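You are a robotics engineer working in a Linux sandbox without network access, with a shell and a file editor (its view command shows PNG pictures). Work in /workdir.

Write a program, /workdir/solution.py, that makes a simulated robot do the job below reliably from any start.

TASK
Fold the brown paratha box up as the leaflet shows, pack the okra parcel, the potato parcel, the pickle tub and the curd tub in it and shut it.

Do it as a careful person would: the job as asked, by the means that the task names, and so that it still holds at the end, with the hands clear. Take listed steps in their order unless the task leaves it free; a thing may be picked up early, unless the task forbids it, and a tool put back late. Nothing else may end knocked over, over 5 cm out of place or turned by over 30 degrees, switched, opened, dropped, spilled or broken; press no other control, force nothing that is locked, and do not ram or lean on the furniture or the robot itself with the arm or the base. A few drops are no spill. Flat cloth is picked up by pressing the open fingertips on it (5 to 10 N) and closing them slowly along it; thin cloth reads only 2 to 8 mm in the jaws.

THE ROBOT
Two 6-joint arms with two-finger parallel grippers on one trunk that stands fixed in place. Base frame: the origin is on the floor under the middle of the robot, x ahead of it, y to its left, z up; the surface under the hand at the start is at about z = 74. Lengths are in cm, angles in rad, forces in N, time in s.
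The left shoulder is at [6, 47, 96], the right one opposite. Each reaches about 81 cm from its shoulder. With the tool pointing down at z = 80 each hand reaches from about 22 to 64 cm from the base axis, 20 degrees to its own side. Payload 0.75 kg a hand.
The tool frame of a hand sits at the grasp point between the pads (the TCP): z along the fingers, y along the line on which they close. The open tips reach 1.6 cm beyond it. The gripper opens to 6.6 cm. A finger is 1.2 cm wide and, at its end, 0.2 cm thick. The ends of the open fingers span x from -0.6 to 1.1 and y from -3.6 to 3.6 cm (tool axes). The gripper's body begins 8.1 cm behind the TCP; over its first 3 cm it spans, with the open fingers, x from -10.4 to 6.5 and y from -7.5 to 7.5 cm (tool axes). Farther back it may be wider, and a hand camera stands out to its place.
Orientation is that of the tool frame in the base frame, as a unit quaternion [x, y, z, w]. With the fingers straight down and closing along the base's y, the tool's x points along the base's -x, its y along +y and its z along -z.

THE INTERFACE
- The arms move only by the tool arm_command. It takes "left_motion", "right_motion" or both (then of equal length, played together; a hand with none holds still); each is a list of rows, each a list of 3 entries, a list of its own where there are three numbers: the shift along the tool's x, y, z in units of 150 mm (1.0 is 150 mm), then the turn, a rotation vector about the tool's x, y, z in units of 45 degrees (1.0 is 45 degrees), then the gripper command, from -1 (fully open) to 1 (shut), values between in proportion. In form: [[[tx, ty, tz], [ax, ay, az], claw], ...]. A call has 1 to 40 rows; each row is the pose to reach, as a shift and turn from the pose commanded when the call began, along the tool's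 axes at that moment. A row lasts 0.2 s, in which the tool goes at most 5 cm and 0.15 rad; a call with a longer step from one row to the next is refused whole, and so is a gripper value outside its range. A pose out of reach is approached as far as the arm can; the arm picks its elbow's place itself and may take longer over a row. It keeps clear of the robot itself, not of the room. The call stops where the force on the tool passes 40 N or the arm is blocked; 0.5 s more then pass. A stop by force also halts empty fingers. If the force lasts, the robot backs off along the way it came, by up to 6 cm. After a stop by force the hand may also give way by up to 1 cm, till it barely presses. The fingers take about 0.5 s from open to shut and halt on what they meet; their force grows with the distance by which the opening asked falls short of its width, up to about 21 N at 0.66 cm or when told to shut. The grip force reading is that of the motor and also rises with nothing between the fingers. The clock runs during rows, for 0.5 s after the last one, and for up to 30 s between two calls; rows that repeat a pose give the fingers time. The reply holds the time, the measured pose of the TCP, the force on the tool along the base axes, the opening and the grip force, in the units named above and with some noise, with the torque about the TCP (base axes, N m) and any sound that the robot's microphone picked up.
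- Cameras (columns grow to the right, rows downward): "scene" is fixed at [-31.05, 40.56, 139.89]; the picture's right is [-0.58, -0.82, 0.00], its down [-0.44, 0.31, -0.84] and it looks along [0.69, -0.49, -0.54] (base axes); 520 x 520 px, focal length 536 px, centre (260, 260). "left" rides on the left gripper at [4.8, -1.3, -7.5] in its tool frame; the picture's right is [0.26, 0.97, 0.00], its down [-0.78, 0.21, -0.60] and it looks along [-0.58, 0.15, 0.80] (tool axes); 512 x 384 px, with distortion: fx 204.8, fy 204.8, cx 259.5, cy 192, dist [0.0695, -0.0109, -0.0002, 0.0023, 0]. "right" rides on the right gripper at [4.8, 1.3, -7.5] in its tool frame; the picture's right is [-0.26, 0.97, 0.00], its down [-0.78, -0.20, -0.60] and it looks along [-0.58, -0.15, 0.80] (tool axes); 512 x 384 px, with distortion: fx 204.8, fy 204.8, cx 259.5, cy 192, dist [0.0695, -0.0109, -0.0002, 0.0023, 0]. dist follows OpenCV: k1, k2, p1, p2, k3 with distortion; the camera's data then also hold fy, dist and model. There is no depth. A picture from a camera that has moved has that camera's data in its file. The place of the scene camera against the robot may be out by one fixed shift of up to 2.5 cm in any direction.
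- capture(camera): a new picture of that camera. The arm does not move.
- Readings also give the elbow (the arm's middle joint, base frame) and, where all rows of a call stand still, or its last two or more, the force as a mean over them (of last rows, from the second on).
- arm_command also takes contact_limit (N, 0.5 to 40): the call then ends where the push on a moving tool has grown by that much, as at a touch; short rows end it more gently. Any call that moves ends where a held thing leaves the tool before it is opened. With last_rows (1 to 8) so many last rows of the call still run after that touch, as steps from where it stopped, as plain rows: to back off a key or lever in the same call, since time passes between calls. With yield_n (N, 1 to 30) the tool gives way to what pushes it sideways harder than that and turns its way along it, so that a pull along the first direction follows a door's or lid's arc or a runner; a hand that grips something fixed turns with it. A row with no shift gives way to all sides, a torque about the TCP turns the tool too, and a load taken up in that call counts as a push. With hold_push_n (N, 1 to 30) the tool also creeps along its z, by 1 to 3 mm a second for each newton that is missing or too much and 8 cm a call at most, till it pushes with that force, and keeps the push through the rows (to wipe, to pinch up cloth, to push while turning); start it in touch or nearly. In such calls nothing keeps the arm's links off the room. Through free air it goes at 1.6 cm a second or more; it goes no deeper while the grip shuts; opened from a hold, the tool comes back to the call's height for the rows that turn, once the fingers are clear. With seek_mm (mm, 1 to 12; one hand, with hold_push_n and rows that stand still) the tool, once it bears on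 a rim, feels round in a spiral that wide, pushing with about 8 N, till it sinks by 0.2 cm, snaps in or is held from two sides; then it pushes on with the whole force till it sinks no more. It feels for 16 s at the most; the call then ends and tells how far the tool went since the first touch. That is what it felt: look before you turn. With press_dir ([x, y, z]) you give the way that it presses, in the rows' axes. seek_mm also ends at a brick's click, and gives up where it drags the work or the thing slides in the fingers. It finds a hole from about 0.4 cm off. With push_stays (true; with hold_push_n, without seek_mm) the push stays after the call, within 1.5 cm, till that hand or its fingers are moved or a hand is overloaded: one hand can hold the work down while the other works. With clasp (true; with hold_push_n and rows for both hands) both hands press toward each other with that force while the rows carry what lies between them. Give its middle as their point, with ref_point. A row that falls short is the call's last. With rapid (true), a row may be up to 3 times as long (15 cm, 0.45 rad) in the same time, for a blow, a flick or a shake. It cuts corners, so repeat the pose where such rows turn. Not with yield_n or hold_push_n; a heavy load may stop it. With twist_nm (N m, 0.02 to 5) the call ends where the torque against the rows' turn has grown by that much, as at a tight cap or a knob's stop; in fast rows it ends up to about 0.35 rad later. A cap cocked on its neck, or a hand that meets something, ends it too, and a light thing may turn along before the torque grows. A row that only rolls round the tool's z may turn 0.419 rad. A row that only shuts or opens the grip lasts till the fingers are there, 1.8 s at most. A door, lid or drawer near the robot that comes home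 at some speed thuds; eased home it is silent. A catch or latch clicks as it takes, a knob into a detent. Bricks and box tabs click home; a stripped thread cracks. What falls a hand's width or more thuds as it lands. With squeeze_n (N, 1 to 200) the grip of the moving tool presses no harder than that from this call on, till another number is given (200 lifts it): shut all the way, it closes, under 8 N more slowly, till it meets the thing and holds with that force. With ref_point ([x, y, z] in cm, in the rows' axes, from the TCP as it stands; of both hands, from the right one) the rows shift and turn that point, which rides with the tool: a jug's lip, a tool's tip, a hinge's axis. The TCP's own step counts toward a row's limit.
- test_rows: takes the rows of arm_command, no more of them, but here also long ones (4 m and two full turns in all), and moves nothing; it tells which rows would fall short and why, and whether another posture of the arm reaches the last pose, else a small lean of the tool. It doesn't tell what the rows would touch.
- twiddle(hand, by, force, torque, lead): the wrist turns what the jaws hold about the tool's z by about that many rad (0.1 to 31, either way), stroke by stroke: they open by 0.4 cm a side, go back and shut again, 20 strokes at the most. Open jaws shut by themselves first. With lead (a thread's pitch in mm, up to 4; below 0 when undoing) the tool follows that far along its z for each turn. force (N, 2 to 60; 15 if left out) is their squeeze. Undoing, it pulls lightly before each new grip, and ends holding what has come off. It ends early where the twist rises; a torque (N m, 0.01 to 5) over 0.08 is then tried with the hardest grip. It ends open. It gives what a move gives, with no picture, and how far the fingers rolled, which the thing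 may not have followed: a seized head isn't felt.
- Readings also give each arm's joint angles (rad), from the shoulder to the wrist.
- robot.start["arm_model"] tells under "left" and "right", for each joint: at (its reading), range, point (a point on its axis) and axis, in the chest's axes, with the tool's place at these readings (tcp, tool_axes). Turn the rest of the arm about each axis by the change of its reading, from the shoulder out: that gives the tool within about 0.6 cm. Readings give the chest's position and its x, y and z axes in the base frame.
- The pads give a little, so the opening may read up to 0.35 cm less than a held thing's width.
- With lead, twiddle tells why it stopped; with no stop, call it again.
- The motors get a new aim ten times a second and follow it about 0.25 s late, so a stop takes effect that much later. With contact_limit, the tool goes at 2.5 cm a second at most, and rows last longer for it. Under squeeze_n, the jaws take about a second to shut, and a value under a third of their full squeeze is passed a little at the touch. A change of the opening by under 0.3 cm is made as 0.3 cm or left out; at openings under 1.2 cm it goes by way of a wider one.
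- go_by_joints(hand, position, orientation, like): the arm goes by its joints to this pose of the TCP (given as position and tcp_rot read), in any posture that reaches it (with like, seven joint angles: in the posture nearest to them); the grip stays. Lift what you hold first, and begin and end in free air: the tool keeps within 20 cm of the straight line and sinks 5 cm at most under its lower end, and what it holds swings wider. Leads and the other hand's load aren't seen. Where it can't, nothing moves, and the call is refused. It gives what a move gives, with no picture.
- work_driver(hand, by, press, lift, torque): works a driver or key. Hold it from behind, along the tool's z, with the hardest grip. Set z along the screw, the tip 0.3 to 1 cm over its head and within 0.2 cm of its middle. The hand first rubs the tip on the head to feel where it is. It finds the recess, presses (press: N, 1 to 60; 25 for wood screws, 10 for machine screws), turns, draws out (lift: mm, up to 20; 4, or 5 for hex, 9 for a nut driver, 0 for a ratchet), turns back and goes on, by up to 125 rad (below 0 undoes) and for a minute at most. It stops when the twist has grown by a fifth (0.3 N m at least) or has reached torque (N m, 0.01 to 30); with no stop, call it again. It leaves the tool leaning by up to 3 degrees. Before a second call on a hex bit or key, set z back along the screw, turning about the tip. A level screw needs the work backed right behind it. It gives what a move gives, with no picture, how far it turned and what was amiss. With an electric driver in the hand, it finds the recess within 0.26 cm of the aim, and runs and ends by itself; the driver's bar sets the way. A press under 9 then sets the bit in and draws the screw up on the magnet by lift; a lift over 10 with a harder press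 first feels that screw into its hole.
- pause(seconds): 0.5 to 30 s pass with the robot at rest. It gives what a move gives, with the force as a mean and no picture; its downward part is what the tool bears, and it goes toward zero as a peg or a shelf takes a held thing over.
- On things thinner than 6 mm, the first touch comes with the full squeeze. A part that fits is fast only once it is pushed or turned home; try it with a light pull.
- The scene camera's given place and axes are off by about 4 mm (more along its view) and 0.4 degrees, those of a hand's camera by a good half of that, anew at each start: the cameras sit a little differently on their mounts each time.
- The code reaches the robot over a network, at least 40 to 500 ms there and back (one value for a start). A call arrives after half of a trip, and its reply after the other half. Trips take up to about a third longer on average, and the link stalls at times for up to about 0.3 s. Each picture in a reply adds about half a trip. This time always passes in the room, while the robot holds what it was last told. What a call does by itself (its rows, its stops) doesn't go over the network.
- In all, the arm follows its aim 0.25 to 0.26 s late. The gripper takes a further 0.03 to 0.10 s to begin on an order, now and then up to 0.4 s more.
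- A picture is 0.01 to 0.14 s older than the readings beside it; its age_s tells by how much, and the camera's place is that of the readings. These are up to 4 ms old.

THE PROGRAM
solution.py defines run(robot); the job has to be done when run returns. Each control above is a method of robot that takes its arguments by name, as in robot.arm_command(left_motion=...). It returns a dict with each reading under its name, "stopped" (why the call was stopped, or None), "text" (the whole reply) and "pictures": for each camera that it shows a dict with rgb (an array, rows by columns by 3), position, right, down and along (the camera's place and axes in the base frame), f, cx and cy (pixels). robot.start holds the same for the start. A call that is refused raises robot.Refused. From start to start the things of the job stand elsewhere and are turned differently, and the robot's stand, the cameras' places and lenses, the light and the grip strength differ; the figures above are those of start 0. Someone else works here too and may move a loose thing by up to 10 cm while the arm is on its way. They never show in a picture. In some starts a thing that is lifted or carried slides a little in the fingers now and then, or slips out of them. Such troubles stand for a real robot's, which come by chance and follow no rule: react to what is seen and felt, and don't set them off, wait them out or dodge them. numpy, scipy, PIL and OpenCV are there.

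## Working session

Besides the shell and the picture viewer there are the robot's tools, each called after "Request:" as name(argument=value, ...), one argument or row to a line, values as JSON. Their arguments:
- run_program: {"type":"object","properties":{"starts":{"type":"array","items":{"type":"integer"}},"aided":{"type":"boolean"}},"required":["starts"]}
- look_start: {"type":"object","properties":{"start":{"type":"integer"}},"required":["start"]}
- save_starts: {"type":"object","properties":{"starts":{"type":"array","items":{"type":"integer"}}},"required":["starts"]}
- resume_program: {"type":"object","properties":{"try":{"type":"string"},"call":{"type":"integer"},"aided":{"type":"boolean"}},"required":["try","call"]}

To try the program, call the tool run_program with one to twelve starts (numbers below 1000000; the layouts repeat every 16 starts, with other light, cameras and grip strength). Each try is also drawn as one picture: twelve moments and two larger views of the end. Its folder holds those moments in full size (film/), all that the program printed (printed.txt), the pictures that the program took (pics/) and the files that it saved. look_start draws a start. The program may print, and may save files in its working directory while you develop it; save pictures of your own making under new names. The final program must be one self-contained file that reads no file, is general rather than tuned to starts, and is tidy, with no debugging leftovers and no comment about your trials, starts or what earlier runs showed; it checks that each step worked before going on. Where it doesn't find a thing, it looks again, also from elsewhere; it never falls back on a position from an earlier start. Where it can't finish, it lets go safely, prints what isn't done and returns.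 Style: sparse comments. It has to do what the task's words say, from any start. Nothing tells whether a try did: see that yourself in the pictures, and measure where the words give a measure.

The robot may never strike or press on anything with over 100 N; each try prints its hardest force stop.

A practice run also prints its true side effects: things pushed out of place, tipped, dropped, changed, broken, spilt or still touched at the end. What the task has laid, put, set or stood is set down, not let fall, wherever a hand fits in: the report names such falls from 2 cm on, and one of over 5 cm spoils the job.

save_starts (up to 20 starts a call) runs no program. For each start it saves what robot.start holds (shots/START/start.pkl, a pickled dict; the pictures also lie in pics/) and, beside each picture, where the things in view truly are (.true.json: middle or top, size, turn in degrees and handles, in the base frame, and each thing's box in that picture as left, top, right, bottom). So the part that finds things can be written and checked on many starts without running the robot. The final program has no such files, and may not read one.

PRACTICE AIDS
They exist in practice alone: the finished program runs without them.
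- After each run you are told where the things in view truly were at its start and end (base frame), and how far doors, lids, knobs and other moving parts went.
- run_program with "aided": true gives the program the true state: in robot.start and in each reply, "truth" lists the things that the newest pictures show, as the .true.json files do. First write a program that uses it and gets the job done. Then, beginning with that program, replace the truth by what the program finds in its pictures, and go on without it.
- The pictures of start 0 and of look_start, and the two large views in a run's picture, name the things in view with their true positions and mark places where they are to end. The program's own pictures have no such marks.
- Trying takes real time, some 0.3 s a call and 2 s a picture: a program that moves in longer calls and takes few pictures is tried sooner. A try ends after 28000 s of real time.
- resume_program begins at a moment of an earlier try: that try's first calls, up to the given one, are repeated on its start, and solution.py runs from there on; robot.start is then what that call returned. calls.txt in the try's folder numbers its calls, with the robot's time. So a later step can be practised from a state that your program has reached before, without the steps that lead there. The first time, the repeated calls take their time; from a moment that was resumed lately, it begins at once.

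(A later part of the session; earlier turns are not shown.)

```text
truly, at the end (base frame, cm): brown paratha box middle [38.0, -16.0, 74.1], turned -173.0 degrees; okra parcel middle [35.6, 13.4, 75.7], turned -10.0 degrees; brown paratha box inside top [38.0, -16.1, 74.2], turned -173.0 degrees; potato parcel middle [42.3, 12.3, 75.7], turned -8.0 degrees; pickle tub middle [37.3, 25.6, 75.8], turned -9.0 degrees; curd tub middle [44.4, 24.5, 75.8], turned -9.0 degrees; brown paratha box lid middle [41.1, -40.5, 74.1], turned to 0.1 degrees (shut 90.0, open 0.0); brown paratha box back wall middle [39.6, -28.4, 74.1], turned to -0.1 degrees (shut 90.0, open 0.0); brown paratha box left lid wing middle [52.4, -39.5, 74.1], turned to 0.4 degrees (shut 90.0, open 0.0); brown paratha box right lid wing middle [29.9, -42.4, 74.1], turned to 0.3 degrees (shut 90.0, open 0.0); brown paratha box lid flap middle [42.6, -52.2, 74.1], turned to 0.1 degrees (shut 90.0, open 0.0); brown paratha box left back ear middle [51.6, -26.8, 74.1], turned to 0.1 degrees (shut 90.0, open 0.0); brown paratha box right back ear middle [27.5, -29.9, 74.1], turned to 0.0 degrees (shut 90.0, open 0.0); brown paratha box left side middle [50.1, -14.4, 74.1], turned to 0.1 degrees (shut 90.0, open 0.0); brown paratha box right side middle [25.9, -17.5, 74.1], turned to 0.1 degrees (shut 90.0, open 0.0); leaflet middle [69.4, -28.3, 87.3], turned -81.0 degrees
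truly, parts that move: brown paratha box right front ear turns from 90 (shut) to 0 (open) degrees: -0 at the start, -0 to 1.1 on the way, 1.1 at the end; brown paratha box front wall turns from 90 (shut) to 0 (open) degrees: 0.1 at the start, 0 to 1.4 on the way, 0.2 at the end; brown paratha box right side turns from 90 (shut) to 0 (open) degrees: -0 at the start, -0 to 0.1 on the way, 0.1 at the end; brown paratha box wall top turns from 90 (shut) to 0 (open) degrees: -0.1 at the start, -0.2 to 2.2 on the way, -0.2 at the end; brown paratha box inner wall turns from 90 (shut) to 0 (open) degrees: -0.1 at the start, -0.2 to -0.1 on the way, -0.2 at the end; brown paratha box left front ear turns from 90 (shut) to 0 (open) degrees: -0 at the start, -0 to 1.3 on the way, 1.3 at the end; brown paratha box right back ear turns from 90 (shut) to 0 (open) degrees: -0 at the start, -0.1 to 0.1 on the way, 0 at the end; brown paratha box left side turns from 90 (shut) to 0 (open) degrees: 0 at the start, 0 to 0.1 on the way, 0.1 at the end

start 15: the program ran to its end; ended at 300 s after 211 calls; force stops 0; side effects: none; picture: runs/077_start15/film.png
truly, at the start (base frame, cm): brown paratha box middle [35.1, -20.5, 74.1], turned -175.0 degrees; okra parcel middle [49.2, 15.7, 75.6], turned 96.0 degrees; brown paratha box inside top [35.1, -20.6, 74.2], turned -175.0 degrees; potato parcel middle [48.3, 22.5, 75.6], turned 98.0 degrees; pickle tub middle [37.0, 14.0, 75.8], turned 97.0 degrees; curd tub middle [36.1, 21.1, 75.8], turned 97.0 degrees; brown paratha box front wall middle [34.1, -7.9, 74.1], turned to -0.0 degrees (shut 90.0, open 0.0); brown paratha box wall top middle [33.8, -5.1, 74.1], turned to -0.0 degrees (shut 90.0, open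 0.0); brown paratha box inner wall middle [33.6, -2.3, 74.1], turned to -0.0 degrees (shut 90.0, open 0.0); order tray middle [44.0, 18.5, 74.6], turned 97.0 degrees; brown paratha box right front ear middle [21.9, -8.9, 74.1], turned to -0.0 degrees (shut 90.0, open 0.0); brown paratha box left front ear middle [46.2, -6.9, 74.1], turned to -0.0 degrees (shut 90.0, open 0.0); brown paratha box right side middle [22.9, -21.5, 74.1], turned to 0.0 degrees (shut 90.0, open 0.0); brown paratha box left side middle [47.3, -19.5, 74.1], turned to 0.0 degrees (shut 90.0, open 0.0); brown paratha box back wall middle [36.1, -33.0, 74.1], turned to -0.0 degrees (shut 90.0, open 0.0); brown paratha box right back ear middle [24.0, -33.9, 74.1], turned to 0.0 degrees (shut 90.0, open 0.0)
truly, at the end (base frame, cm): brown paratha box middle [33.0, -21.4, 74.1], turned -175.0 degrees; okra parcel middle [49.2, 15.7, 75.6], turned 96.0 degrees; brown paratha box inside top [33.0, -21.5, 74.2], turned -175.0 degrees; potato parcel middle [48.3, 22.5, 75.6], turned 98.0 degrees; pickle tub middle [37.0, 14.0, 75.8], turned 97.0 degrees; curd tub middle [36.1, 21.1, 75.8], turned 97.0 degrees; brown paratha box back wall middle [34.1, -33.9, 74.1], turned to 0.0 degrees (shut 90.0, open 0.0); brown paratha box left side middle [45.1, -20.2, 74.1], turned to 0.1 degrees (shut 90.0, open 0.0); brown paratha box right side middle [20.8, -22.5, 74.1], turned to 1.0 degrees (shut 90.0, open 0.0); brown paratha box left back ear middle [46.3, -32.7, 74.1], turned to 0.1 degrees (shut 90.0, open 0.0); brown paratha box right back ear middle [22.0, -35.0, 74.2], turned to 0.8 degrees (shut 90.0, open 0.0); brown paratha box front wall middle [31.8, -8.9, 74.1], turned to 0.0 degrees (shut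 90.0, open 0.0); brown paratha box wall top middle [31.5, -6.0, 74.1], turned to 0.1 degrees (shut 90.0, open 0.0); brown paratha box left front ear middle [43.9, -7.6, 74.1], turned to 0.1 degrees (shut 90.0, open 0.0); brown paratha box lid middle [35.3, -46.0, 74.1], turned to -0.0 degrees (shut 90.0, open 0.0); brown paratha box right front ear middle [19.7, -9.9, 74.2], turned to 1.0 degrees (shut 90.0, open 0.0)
truly, parts that move: brown paratha box front wall turns from 90 (shut) to 0 (open) degrees: -0 at the start, -0.1 to 0.7 on the way, 0 at the end; brown paratha box wall top turns from 90 (shut) to 0 (open) degrees: -0 at the start, -0 to 0.2 on the way, 0.1 at the end; brown paratha box inner wall turns from 90 (shut) to 0 (open) degrees: -0 at the start, -0 to 0.1 on the way, -0 at the end; brown paratha box right front ear turns from 90 (shut) to 0 (open) degrees: -0 at the start, -0 to 1.3 on the way, 1 at the end; brown paratha box left front ear turns from 90 (shut) to 0 (open) degrees: -0 at the start, -0.1 to 1.3 on the way, 0.1 at the end; brown paratha box right side turns from 90 (shut) to 0 (open) degrees: 0 at the start, 0 to 1.3 on the way, 1 at the end; brown paratha box left side turns from 90 (shut) to 0 (open) degrees: 0 at the start, -0.2 to 0.2 on the way, 0.1 at the end; brown paratha box back wall turns from 90 (shut) to 0 (open) degrees: -0 at the start, -2.9 to 3.9 on the way, 0 at the end

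start 19: the program ran to its end; ended at 304 s after 207 calls; force stops 0; side effects: none; picture: runs/077_start19/film.png
truly, at the start (base frame, cm): brown paratha box middle [36.3, -29.7, 74.1], turned -166.0 degrees; okra parcel middle [37.1, 1.5, 75.6], turned 24.0 degrees; brown paratha box inside top [36.4, -29.8, 74.2], turned -166.0 degrees; potato parcel middle [43.2, 4.3, 75.6], turned 26.0 degrees; pickle tub middle [31.7, 12.6, 75.8], turned 25.0 degrees; curd tub middle [38.3, 15.6, 75.8], turned 25.0 degrees; order tray middle [38.1, 7.3, 74.6], turned 25.0 degrees; brown paratha box inner wall middle [32.1, -12.0, 74.1], turned to 0.0 degrees (shut 90.0, open 0.0); brown paratha box left side middle [48.2, -26.8, 74.1], turned to 0.0 degrees (shut 90.0, open 0.0); brown paratha box wall top middle [32.7, -14.7, 74.1], turned to -0.0 degrees (shut 90.0, open 0.0); brown paratha box front wall middle [33.4, -17.4, 74.1], turned to -0.0 degrees (shut 90.0, open 0.0); brown paratha box left front ear middle [45.2, -14.5, 74.1], turned to -0.0 degrees (shut 90.0, open 0.0); brown paratha box back wall middle [39.3, -41.9, 74.1], turned to -0.0 degrees (shut 90.0, open 0.0); leaflet middle [65.5, -32.9, 87.3], turned -85.0 degrees; brown paratha box right side middle [24.5, -32.5, 74.1], turned to 0.0 degrees (shut 90.0, open 0.0); brown paratha box left back ear middle [51.1, -39.0, 74.1], turned to 0.0 degrees (shut 90.0, open 0.0)
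truly, at the end (base frame, cm): brown paratha box middle [34.1, -30.7, 74.1], turned -167.0 degrees; okra parcel middle [37.1, 1.5, 75.6], turned 24.0 degrees; brown paratha box inside top [34.1, -30.8, 74.2], turned -167.0 degrees; potato parcel middle [43.2, 4.3, 75.6], turned 26.0 degrees; pickle tub middle [31.7, 12.6, 75.8], turned 25.0 degrees; curd tub middle [38.3, 15.6, 75.8], turned 25.0 degrees; brown paratha box lid middle [39.5, -54.8, 74.1], turned to 0.1 degrees (shut 90.0, open 0.0); brown paratha box back wall middle [36.8, -42.9, 74.1], turned to -0.1 degrees (shut 90.0, open 0.0); brown paratha box left lid wing middle [50.7, -52.7, 74.1], turned to 0.3 degrees (shut 90.0, open 0.0); brown paratha box left back ear middle [48.7, -40.2, 74.2], turned to 0.9 degrees (shut 90.0, open 0.0); brown paratha box right lid wing middle [28.5, -57.7, 74.1], turned to 0.2 degrees (shut 90.0, open 0.0); brown paratha box lid flap middle [42.1, -66.4, 74.1], turned to 0.5 degrees (shut 90.0, open 0.0); brown paratha box right back ear middle [24.9, -45.5, 74.2], turned to 1.3 degrees (shut 90.0, open 0.0); brown paratha box left side middle [46.0, -28.0, 74.1], turned to 0.1 degrees (shut 90.0, open 0.0); brown paratha box right side middle [22.2, -33.3, 74.1], turned to 0.1 degrees (shut 90.0, open 0.0); leaflet middle [65.5, -32.9, 87.3], turned -85.0 degrees
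truly, parts that move: brown paratha box inner wall turns from 90 (shut) to 0 (open) degrees: 0 at the start, -0.3 to 0.1 on the way, 0.1 at the end; brown paratha box left side turns from 90 (shut) to 0 (open) degrees: 0 at the start, 0 to 0.1 on the way, 0.1 at the end; brown paratha box wall top turns from 90 (shut) to 0 (open) degrees: -0 at the start, -0.2 to 0.2 on the way, 0.2 at the end; brown paratha box front wall turns from 90 (shut) to 0 (open) degrees: -0 at the start, -0.2 to 0.2 on the way, -0.1 at the end; brown paratha box left front ear turns from 90 (shut) to 0 (open) degrees: -0 at the start, -0.3 to 1.2 on the way, -0.1 at the end; brown paratha box back wall turns from 90 (shut) to 0 (open) degrees: -0 at the start, -0.3 to 4.3 on the way, -0.1 at the end; brown paratha box right side turns from 90 (shut) to 0 (open) degrees: 0 at the start, 0 to 0.1 on the way, 0.1 at the end; brown paratha box left back ear turns from 90 (shut) to 0 (open) degrees: 0 at the start, 0 to 1.2 on the way, 0.9 at the end

start 20: the program ran to its end; ended at 333 s after 168 calls; force stops 0; side effects: none; picture: runs/077_start20/film.png
truly, at the start (base frame, cm): brown paratha box middle [43.6, -25.6, 74.1], turned 175.0 degrees; okra parcel middle [63.8, 14.5, 75.6], turned 148.0 degrees; brown paratha box inside top [43.6, -25.7, 74.2], turned 175.0 degrees; potato parcel middle [58.0, 18.1, 75.6], turned 149.0 degrees; pickle tub middle [57.6, 3.9, 75.8], turned 149.0 degrees; curd tub middle [51.4, 7.7, 75.8], turned 149.0 degrees; brown paratha box right front ear middle [32.6, -11.9, 74.1], turned to -0.0 degrees (shut 90.0, open 0.0); brown paratha box right side middle [31.4, -24.5, 74.1], turned to 0.0 degrees (shut 90.0, open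 0.0); brown paratha box front wall middle [44.7, -13.1, 74.1], turned to -0.0 degrees (shut 90.0, open 0.0); brown paratha box wall top middle [45.0, -10.3, 74.1], turned to -0.0 degrees (shut 90.0, open 0.0); brown paratha box inner wall middle [45.2, -7.5, 74.1], turned to -0.0 degrees (shut 90.0, open 0.0); brown paratha box right back ear middle [30.3, -37.0, 74.1], turned to 0.0 degrees (shut 90.0, open 0.0); brown paratha box left front ear middle [56.9, -14.1, 74.1], turned to -0.0 degrees (shut 90.0, open 0.0); brown paratha box back wall middle [42.5, -38.1, 74.1], turned to -0.0 degrees (shut 90.0, open 0.0); brown paratha box left side middle [55.8, -26.7, 74.1], turned to 0.0 degrees (shut 90.0, open 0.0); order tray middle [58.4, 12.2, 74.6], turned 149.0 degrees
truly, at the end (base frame, cm): brown paratha box middle [41.4, -27.0, 74.1], turned 174.0 degrees; okra parcel middle [63.8, 14.5, 75.6], turned 148.0 degrees; brown paratha box inside top [41.4, -27.1, 74.2], turned 174.0 degrees; potato parcel middle [58.0, 18.1, 75.6], turned 149.0 degrees; pickle tub middle [57.6, 3.9, 75.8], turned 149.0 degrees; curd tub middle [51.4, 7.7, 75.8], turned 149.0 degrees; brown paratha box lid middle [38.6, -51.6, 74.1], turned to 0.1 degrees (shut 90.0, open 0.0); brown paratha box back wall middle [40.0, -39.4, 74.1], turned to -0.1 degrees (shut 90.0, open 0.0); brown paratha box left lid wing middle [49.8, -53.2, 74.1], turned to 0.3 degrees (shut 90.0, open 0.0); brown paratha box left back ear middle [52.1, -40.7, 74.2], turned to 1.1 degrees (shut 90.0, open 0.0); brown paratha box right lid wing middle [27.3, -50.7, 74.1], turned to 0.1 degrees (shut 90.0, open 0.0); brown paratha box lid flap middle [37.3, -63.3, 74.1], turned to 0.5 degrees (shut 90.0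, open 0.0); brown paratha box right back ear middle [27.9, -38.0, 74.2], turned to 1.2 degrees (shut 90.0, open 0.0); brown paratha box left side middle [53.5, -28.3, 74.1], turned to 0.1 degrees (shut 90.0, open 0.0); brown paratha box right side middle [29.3, -25.6, 74.1], turned to 0.1 degrees (shut 90.0, open 0.0); brown paratha box front wall middle [42.8, -14.5, 74.1], turned to 0.2 degrees (shut 90.0, open 0.0)
truly, parts that move: brown paratha box right front ear turns from 90 (shut) to 0 (open) degrees: -0 at the start, -0 to 1.2 on the way, 0.4 at the end; brown paratha box right side turns from 90 (shut) to 0 (open) degrees: 0 at the start, 0 to 0.2 on the way, 0.1 at the end; brown paratha box front wall turns from 90 (shut) to 0 (open) degrees: -0 at the start, -0.2 to 1.3 on the way, 0.2 at the end; brown paratha box wall top turns from 90 (shut) to 0 (open) degrees: -0 at the start, -0.1 to 0.2 on the way, -0.1 at the end; brown paratha box inner wall turns from 90 (shut) to 0 (open) degrees: -0 at the start, -0.3 to 0.1 on the way, -0.3 at the end; brown paratha box right back ear turns from 90 (shut) to 0 (open) degrees: 0 at the start, 0 to 1.2 on the way, 1.2 at the end; brown paratha box left front ear turns from 90 (shut) to 0 (open) degrees: -0 at the start, -0 to 0.6 on the way, 0.1 at the end; brown paratha box back wall turns from 90 (shut) to 0 (open) degrees: -0 at the start, -3.1 to 3.6 on the way, -0.1 at the end

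start 22: the program ran to its end; ended at 319 s after 206 calls; force stops 0; side effects: none; picture: runs/077_start22/film.png
truly, at the start (base frame, cm): brown paratha box middle [38.6, -13.0, 74.1], turned 173.0 degrees; okra parcel middle [44.7, 30.8, 75.6], turned -138.0 degrees; brown paratha box inside top [38.6, -13.1, 74.2], turned 173.0 degrees; potato parcel middle [39.7, 26.2, 75.6], turned -136.0 degrees; pickle tub middle [53.2, 21.9, 75.8], turned -137.0 degrees; curd tub middle [47.9, 17.0, 75.8], turned -137.0 degrees; brown paratha box right side middle [26.5, -11.6, 74.1], turned to 0.0 degrees (shut 90.0, open 0.0); brown paratha box right front ear middle [28.0, 1.0, 74.1], turned to -0.0 degrees (shut 90.0, open 0.0); brown paratha box front wall middle [40.1, -0.5, 74.1], turned to -0.0 degrees (shut 90.0, open 0.0); brown paratha box wall top middle [40.4, 2.3, 74.1], turned to -0.0 degrees (shut 90.0, open 0.0); brown paratha box inner wall middle [40.8, 5.1, 74.1], turned to -0.0 degrees (shut 90.0, open 0.0); brown paratha box right back ear middle [25.0, -24.0, 74.1], turned to 0.0 degrees (shut 90.0, open 0.0); order tray middle [45.5, 25.0, 74.6], turned -137.0 degrees; brown paratha box back wall middle [37.1, -25.5, 74.1], turned to -0.0 degrees (shut 90.0, open 0.0); brown paratha box left side middle [50.7, -14.5, 74.1], turned to 0.0 degrees (shut 90.0, open 0.0); brown paratha box left front ear middle [52.2, -1.9, 74.1], turned to -0.0 degrees (shut 90.0, open 0.0)
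truly, at the end (base frame, cm): brown paratha box middle [36.7, -14.1, 74.1], turned 177.0 degrees; okra parcel middle [44.7, 30.8, 75.6], turned -138.0 degrees; brown paratha box inside top [36.7, -14.2, 74.2], turned 177.0 degrees; potato parcel middle [39.7, 26.2, 75.6], turned -136.0 degrees; curd tub middle [47.9, 17.0, 75.8], turned -137.0 degrees; brown paratha box back wall middle [36.0, -26.7, 74.1], turned to 0.0 degrees (shut 90.0, open 0.0); brown paratha box left side middle [48.9, -14.7, 74.1], turned to 0.1 degrees (shut 90.0, open 0.0); brown paratha box right side middle [24.5, -13.5, 74.1], turned to 1.0 degrees (shut 90.0, open 0.0); brown paratha box left back ear middle [48.2, -27.2, 74.1], turned to 0.1 degrees (shut 90.0, open 0.0); brown paratha box right back ear middle [23.9, -26.0, 74.1], turned to 0.0 degrees (shut 90.0, open 0.0); brown paratha box front wall middle [37.3, -1.6, 74.1], turned to 0.0 degrees (shut 90.0, open 0.0); brown paratha box wall top middle [37.4, 1.3, 74.1], turned to 0.1 degrees (shut 90.0, open 0.0); brown paratha box left front ear middle [49.5, -2.1, 74.1], turned to 0.1 degrees (shut 90.0, open 0.0); brown paratha box right front ear middle [25.1, -0.9, 74.2], turned to 0.9 degrees (shut 90.0, open 0.0); brown paratha box lid middle [35.4, -38.9, 74.1], turned to -0.0 degrees (shut 90.0, open 0.0); brown paratha box inner wall middle [37.6, 4.1, 74.1], turned to 0.1 degrees (shut 90.0, open 0.0)
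truly, parts that move: brown paratha box right side turns from 90 (shut) to 0 (open) degrees: 0 at the start, 0 to 1.3 on the way, 1 at the end; brown paratha box right front ear turns from 90 (shut) to 0 (open) degrees: -0 at the start, -0 to 1 on the way, 0.9 at the end; brown paratha box front wall turns from 90 (shut) to 0 (open) degrees: -0 at the start, -0.1 to 0.8 on the way, 0 at the end; brown paratha box wall top turns from 90 (shut) to 0 (open) degrees: -0 at the start, -0 to 0.2 on the way, 0.1 at the end; brown paratha box inner wall turns from 90 (shut) to 0 (open) degrees: -0 at the start, -0 to 0.2 on the way, 0.1 at the end; brown paratha box right back ear turns from 90 (shut) to 0 (open) degrees: 0 at the start, 0 to 0.1 on the way, 0 at the end; brown paratha box back wall turns from 90 (shut) to 0 (open) degrees: -0 at the start, -3.5 to 0.2 on the way, 0 at the end; brown paratha box left side turns from 90 (shut) to 0 (open) degrees: 0 at the start, -0.1 to 0.3 on the way, 0.1 at the end

start 27: the program ran to its end; ended at 325 s after 178 calls; force stops 0; side effects: none; picture: runs/077_start27/film.png
truly, at the start (base frame, cm): brown paratha box middle [41.9, -17.5, 74.1], turned -179.0 degrees; okra parcel middle [46.7, 21.5, 75.6], turned 119.0 degrees; brown paratha box inside top [41.9, -17.7, 74.2], turned -179.0 degrees; potato parcel middle [43.3, 27.4, 75.6], turned 121.0 degrees; pickle tub middle [36.1, 15.2, 75.8], turned 120.0 degrees; curd tub middle [32.5, 21.5, 75.8], turned 120.0 degrees; brown paratha box right front ear middle [29.5, -5.1, 74.1], turned to -0.0 degrees (shut 90.0, open 0.0); brown paratha box right side middle [29.7, -17.7, 74.1], turned to 0.0 degrees (shut 90.0, open 0.0); brown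 paratha box front wall middle [41.7, -5.0, 74.1], turned to -0.0 degrees (shut 90.0, open 0.0); brown paratha box wall top middle [41.6, -2.1, 74.1], turned to -0.0 degrees (shut 90.0, open 0.0); brown paratha box inner wall middle [41.6, 0.7, 74.1], turned to -0.0 degrees (shut 90.0, open 0.0); order tray middle [40.8, 22.1, 74.6], turned 120.0 degrees; brown paratha box right back ear middle [29.9, -30.2, 74.1], turned to 0.0 degrees (shut 90.0, open 0.0); brown paratha box left front ear middle [53.8, -4.7, 74.1], turned to -0.0 degrees (shut 90.0, open 0.0); brown paratha box back wall middle [42.1, -30.1, 74.1], turned to -0.0 degrees (shut 90.0, open 0.0); brown paratha box left side middle [54.1, -17.4, 74.1], turned to 0.0 degrees (shut 90.0, open 0.0)
truly, at the end (base frame, cm): brown paratha box middle [38.6, -18.7, 74.1], turned -178.0 degrees; okra parcel middle [46.7, 21.5, 75.6], turned 119.0 degrees; brown paratha box inside top [38.6, -18.9, 74.2], turned -178.0 degrees; potato parcel middle [43.3, 27.4, 75.6], turned 121.0 degrees; pickle tub middle [36.1, 15.2, 75.8], turned 120.0 degrees; curd tub middle [32.5, 21.5, 75.8], turned 120.0 degrees; brown paratha box lid middle [39.5, -43.5, 74.1], turned to 0.0 degrees (shut 90.0, open 0.0); brown paratha box back wall middle [39.1, -31.3, 74.1], turned to -0.0 degrees (shut 90.0, open 0.0); brown paratha box left lid wing middle [50.9, -43.5, 74.1], turned to 0.3 degrees (shut 90.0, open 0.0); brown paratha box right lid wing middle [28.2, -44.3, 74.1], turned to 0.4 degrees (shut 90.0, open 0.0); brown paratha box left back ear middle [51.2, -30.8, 74.1], turned to 0.1 degrees (shut 90.0, open 0.0); brown paratha box lid flap middle [39.9, -55.3, 74.1], turned to 0.3 degrees (shut 90.0, open 0.0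); brown paratha box right back ear middle [26.9, -31.7, 74.2], turned to 0.3 degrees (shut 90.0, open 0.0); brown paratha box left side middle [50.8, -18.3, 74.1], turned to 0.1 degrees (shut 90.0, open 0.0); brown paratha box right side middle [26.4, -19.2, 74.2], turned to 1.3 degrees (shut 90.0, open 0.0); order tray middle [40.8, 22.1, 74.6], turned 120.0 degrees
truly, parts that move: brown paratha box right front ear turns from 90 (shut) to 0 (open) degrees: -0 at the start, -0 to 1.2 on the way, 0.9 at the end; brown paratha box right side turns from 90 (shut) to 0 (open) degrees: 0 at the start, 0 to 1.3 on the way, 1.3 at the end; brown paratha box front wall turns from 90 (shut) to 0 (open) degrees: -0 at the start, -0.2 to 0.7 on the way, 0 at the end; brown paratha box wall top turns from 90 (shut) to 0 (open) degrees: -0 at the start, -0 to 0.2 on the way, 0.1 at the end; brown paratha box inner wall turns from 90 (shut) to 0 (open) degrees: -0 at the start, -0 to 0.1 on the way, 0 at the end; brown paratha box right back ear turns from 90 (shut) to 0 (open) degrees: 0 at the start, 0 to 0.3 on the way, 0.3 at the end; brown paratha box left front ear turns from 90 (shut) to 0 (open) degrees: -0 at the start, -0 to 1.1 on the way, 0.1 at the end; brown paratha box back wall turns from 90 (shut) to 0 (open) degrees: -0 at the start, -3 to 3.8 on the way, -0 at the end

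start 29: the program ran to its end; ended at 313 s after 194 calls; force stops 0; side effects: none; picture: runs/077_start29/film.png
truly, at the start (base frame, cm): brown paratha box middle [39.3, -15.7, 74.1], turned -170.0 degrees; okra parcel middle [36.0, 13.5, 75.7], turned -9.0 degrees; brown paratha box inside top [39.3, -15.8, 74.2], turned -170.0 degrees; potato parcel middle [42.7, 12.6, 75.7], turned -7.0 degrees; pickle tub middle [37.4, 25.7, 75.8], turned -8.0 degrees; curd tub middle [44.6, 24.8, 75.8], turned -8.0 degrees; brown paratha box right front ear middle [25.2, -5.2, 74.1], turned to -0.0 degrees (shut 90.0, open 0.0); brown paratha box front wall middle [37.2, -3.3, 74.1], turned to 0.1 degrees (shut 90.0, open 0.0); brown paratha box wall top middle [36.7, -0.5, 74.1], turned to -0.1 degrees (shut 90.0, open 0.0); order tray middle [40.0, 17.8, 74.8], turned -8.0 degrees; brown paratha box inner wall middle [36.3, 2.3, 74.1], turned to -0.1 degrees (shut 90.0, open 0.0); brown paratha box right side middle [27.2, -17.7, 74.1], turned to -0.0 degrees (shut 90.0, open 0.0); brown paratha box left front ear middle [49.2, -1.2, 74.1], turned to -0.0 degrees (shut 90.0, open 0.0); brown paratha box right back ear middle [29.3, -30.0, 74.1], turned to -0.0 degrees (shut 90.0, open 0.0); brown paratha box left side middle [51.3, -13.7, 74.1], turned to 0.0 degrees (shut 90.0, open 0.0); brown paratha box back wall middle [41.4, -28.1, 74.1], turned to 0.0 degrees (shut 90.0, open 0.0)
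truly, at the end (base frame, cm): brown paratha box middle [37.8, -15.7, 74.1], turned -174.0 degrees; okra parcel middle [35.8, 13.5, 75.7], turned -9.0 degrees; brown paratha box inside top [37.8, -15.8, 74.2], turned -174.0 degrees; potato parcel middle [42.5, 12.5, 75.7], turned -7.0 degrees; pickle tub middle [37.4, 25.7, 75.8], turned -8.0 degrees; curd tub middle [44.5, 24.6, 75.8], turned -8.0 degrees; brown paratha box lid middle [40.4, -40.3, 74.1], turned to 0.0 degrees (shut 90.0, open 0.0); brown paratha box back wall middle [39.1, -28.2, 74.1], turned to -0.0 degrees (shut 90.0, open 0.0); brown paratha box left lid wing middle [51.7, -39.5, 74.1], turned to 0.4 degrees (shut 90.0, open 0.0); brown paratha box right lid wing middle [29.1, -41.9, 74.1], turned to 0.4 degrees (shut 90.0, open 0.0); brown paratha box lid flap middle [41.6, -52.0, 74.1], turned to 0.1 degrees (shut 90.0, open 0.0); brown paratha box left back ear middle [51.2, -26.8, 74.1], turned to 0.1 degrees (shut 90.0, open 0.0); brown paratha box right back ear middle [27.0, -29.4, 74.1], turned to 0.1 degrees (shut 90.0, open 0.0); brown paratha box left side middle [49.9, -14.4, 74.1], turned to 0.1 degrees (shut 90.0, open 0.0); brown paratha box right side middle [25.6, -16.9, 74.1], turned to 0.1 degrees (shut 90.0, open 0.0); leaflet middle [69.4, -28.3, 87.3], turned -81.0 degrees
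truly, parts that move: brown paratha box right front ear turns from 90 (shut) to 0 (open) degrees: -0 at the start, -0 to 1.1 on the way, 1 at the end; brown paratha box front wall turns from 90 (shut) to 0 (open) degrees: 0.1 at the start, 0 to 1.3 on the way, 0 at the end; brown paratha box wall top turns from 90 (shut) to 0 (open) degrees: -0.1 at the start, -0.2 to 2.2 on the way, -0 at the end; brown paratha box inner wall turns from 90 (shut) to 0 (open) degrees: -0.1 at the start, -0.1 to -0.1 on the way, -0.1 at the end; brown paratha box right side turns from 90 (shut) to 0 (open) degrees: -0 at the start, -0 to 0.1 on the way, 0.1 at the end; brown paratha box left front ear turns from 90 (shut) to 0 (open) degrees: -0 at the start, -0 to 1.2 on the way, 1.1 at the end; brown paratha box right back ear turns from 90 (shut) to 0 (open) degrees: -0 at the start, -0 to 0.1 on the way, 0.1 at the end; brown paratha box left side turns from 90 (shut) to 0 (open) degrees: 0 at the start, 0 to 0.1 on the way, 0.1 at the end
```

```bash
cd /workdir/src; python3 - <<'EOF'
import json,glob,collections
import numpy as np
R=[]
for f in sorted(glob.glob('../runs/077_start*/hooks.txt')):
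    st=int(f.split('start')[1].split('/')[0])
    for l in open(f):
        r=json.loads(l); r['st']=st; R.append(r)
print(len(R), sum(r['up']>1.5 for r in R))
def tab(key,rows=R,f='up'):
    d=collections.defaultdict(list)
    for r in rows: d[key(r)].append(r.get(f,0)>1.5)
    print(f,' '.join('%s:%d/%d'%(k,sum(v),len(v)) for k,v in sorted(d.items())))
tab(lambda r:(r['L'],r['X']))
S=[r for r in R if r['L']==r['X']]
tab(lambda r:round(r['lean']),S)
for sk in (-20,-10,0,10,20): print(sk,end=' '); tab(lambda r:r['L'],[r for r in S if r['skew']==sk])
for g in (1.2,4.2,6.4): print(g,end=' '); tab(lambda r:r['L'],[r for r in S if r['g']==g])
H=[r for r in R if r['up']>1.5]
for f in ('up30','up15','up0','after'): tab(lambda r:r['L'],H,f)
EOF
```

```text
362 68
up (36, 36):0/30 (38, 38):0/26 (40, 40):0/28 (42, 42):0/37 (43, 43):0/29 (44, 44):4/24 (45, 45):24/30 (46, 46):40/40 (48, 20):0/28 (48, 30):0/26 (48, 38):0/26 (48, 42):0/38
up 35:0/7 36:0/19 37:0/4 38:0/18 39:0/10 40:0/19 41:0/17 42:0/20 43:0/37 44:1/25 45:36/37 46:26/26 47:5/5
-20 up 36:0/6 38:0/3 40:0/12 42:0/7 43:0/5 44:0/7 45:8/8 46:10/10
-10 up 36:0/1 38:0/5 40:0/3 42:0/7 43:0/3 44:0/2 45:1/3 46:5/5
0 up 36:0/8 38:0/8 40:0/7 42:0/6 43:0/8 44:4/5 45:7/8 46:6/6
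10 up 36:0/6 38:0/2 40:0/4 42:0/8 43:0/6 44:0/2 45:2/3 46:8/8
20 up 36:0/9 38:0/8 40:0/2 42:0/9 43:0/7 44:0/8 45:6/8 46:11/11
1.2 up 36:0/7 38:0/5 40:0/8 42:0/13 43:0/12 44:1/9 45:9/13 46:14/14
4.2 up 36:0/18 38:0/12 40:0/11 42:0/11 43:0/8 44:2/5 45:4/6 46:18/18
6.4 up 36:0/5 38:0/9 40:0/9 42:0/13 43:0/9 44:1/10 45:11/11 46:8/8
up30 44:0/4 45:0/24 46:1/40
up15 44:0/4 45:0/24 46:1/40
up0 44:0/4 45:0/24 46:1/40
after 44:0/4 45:0/24 46:1/40
```

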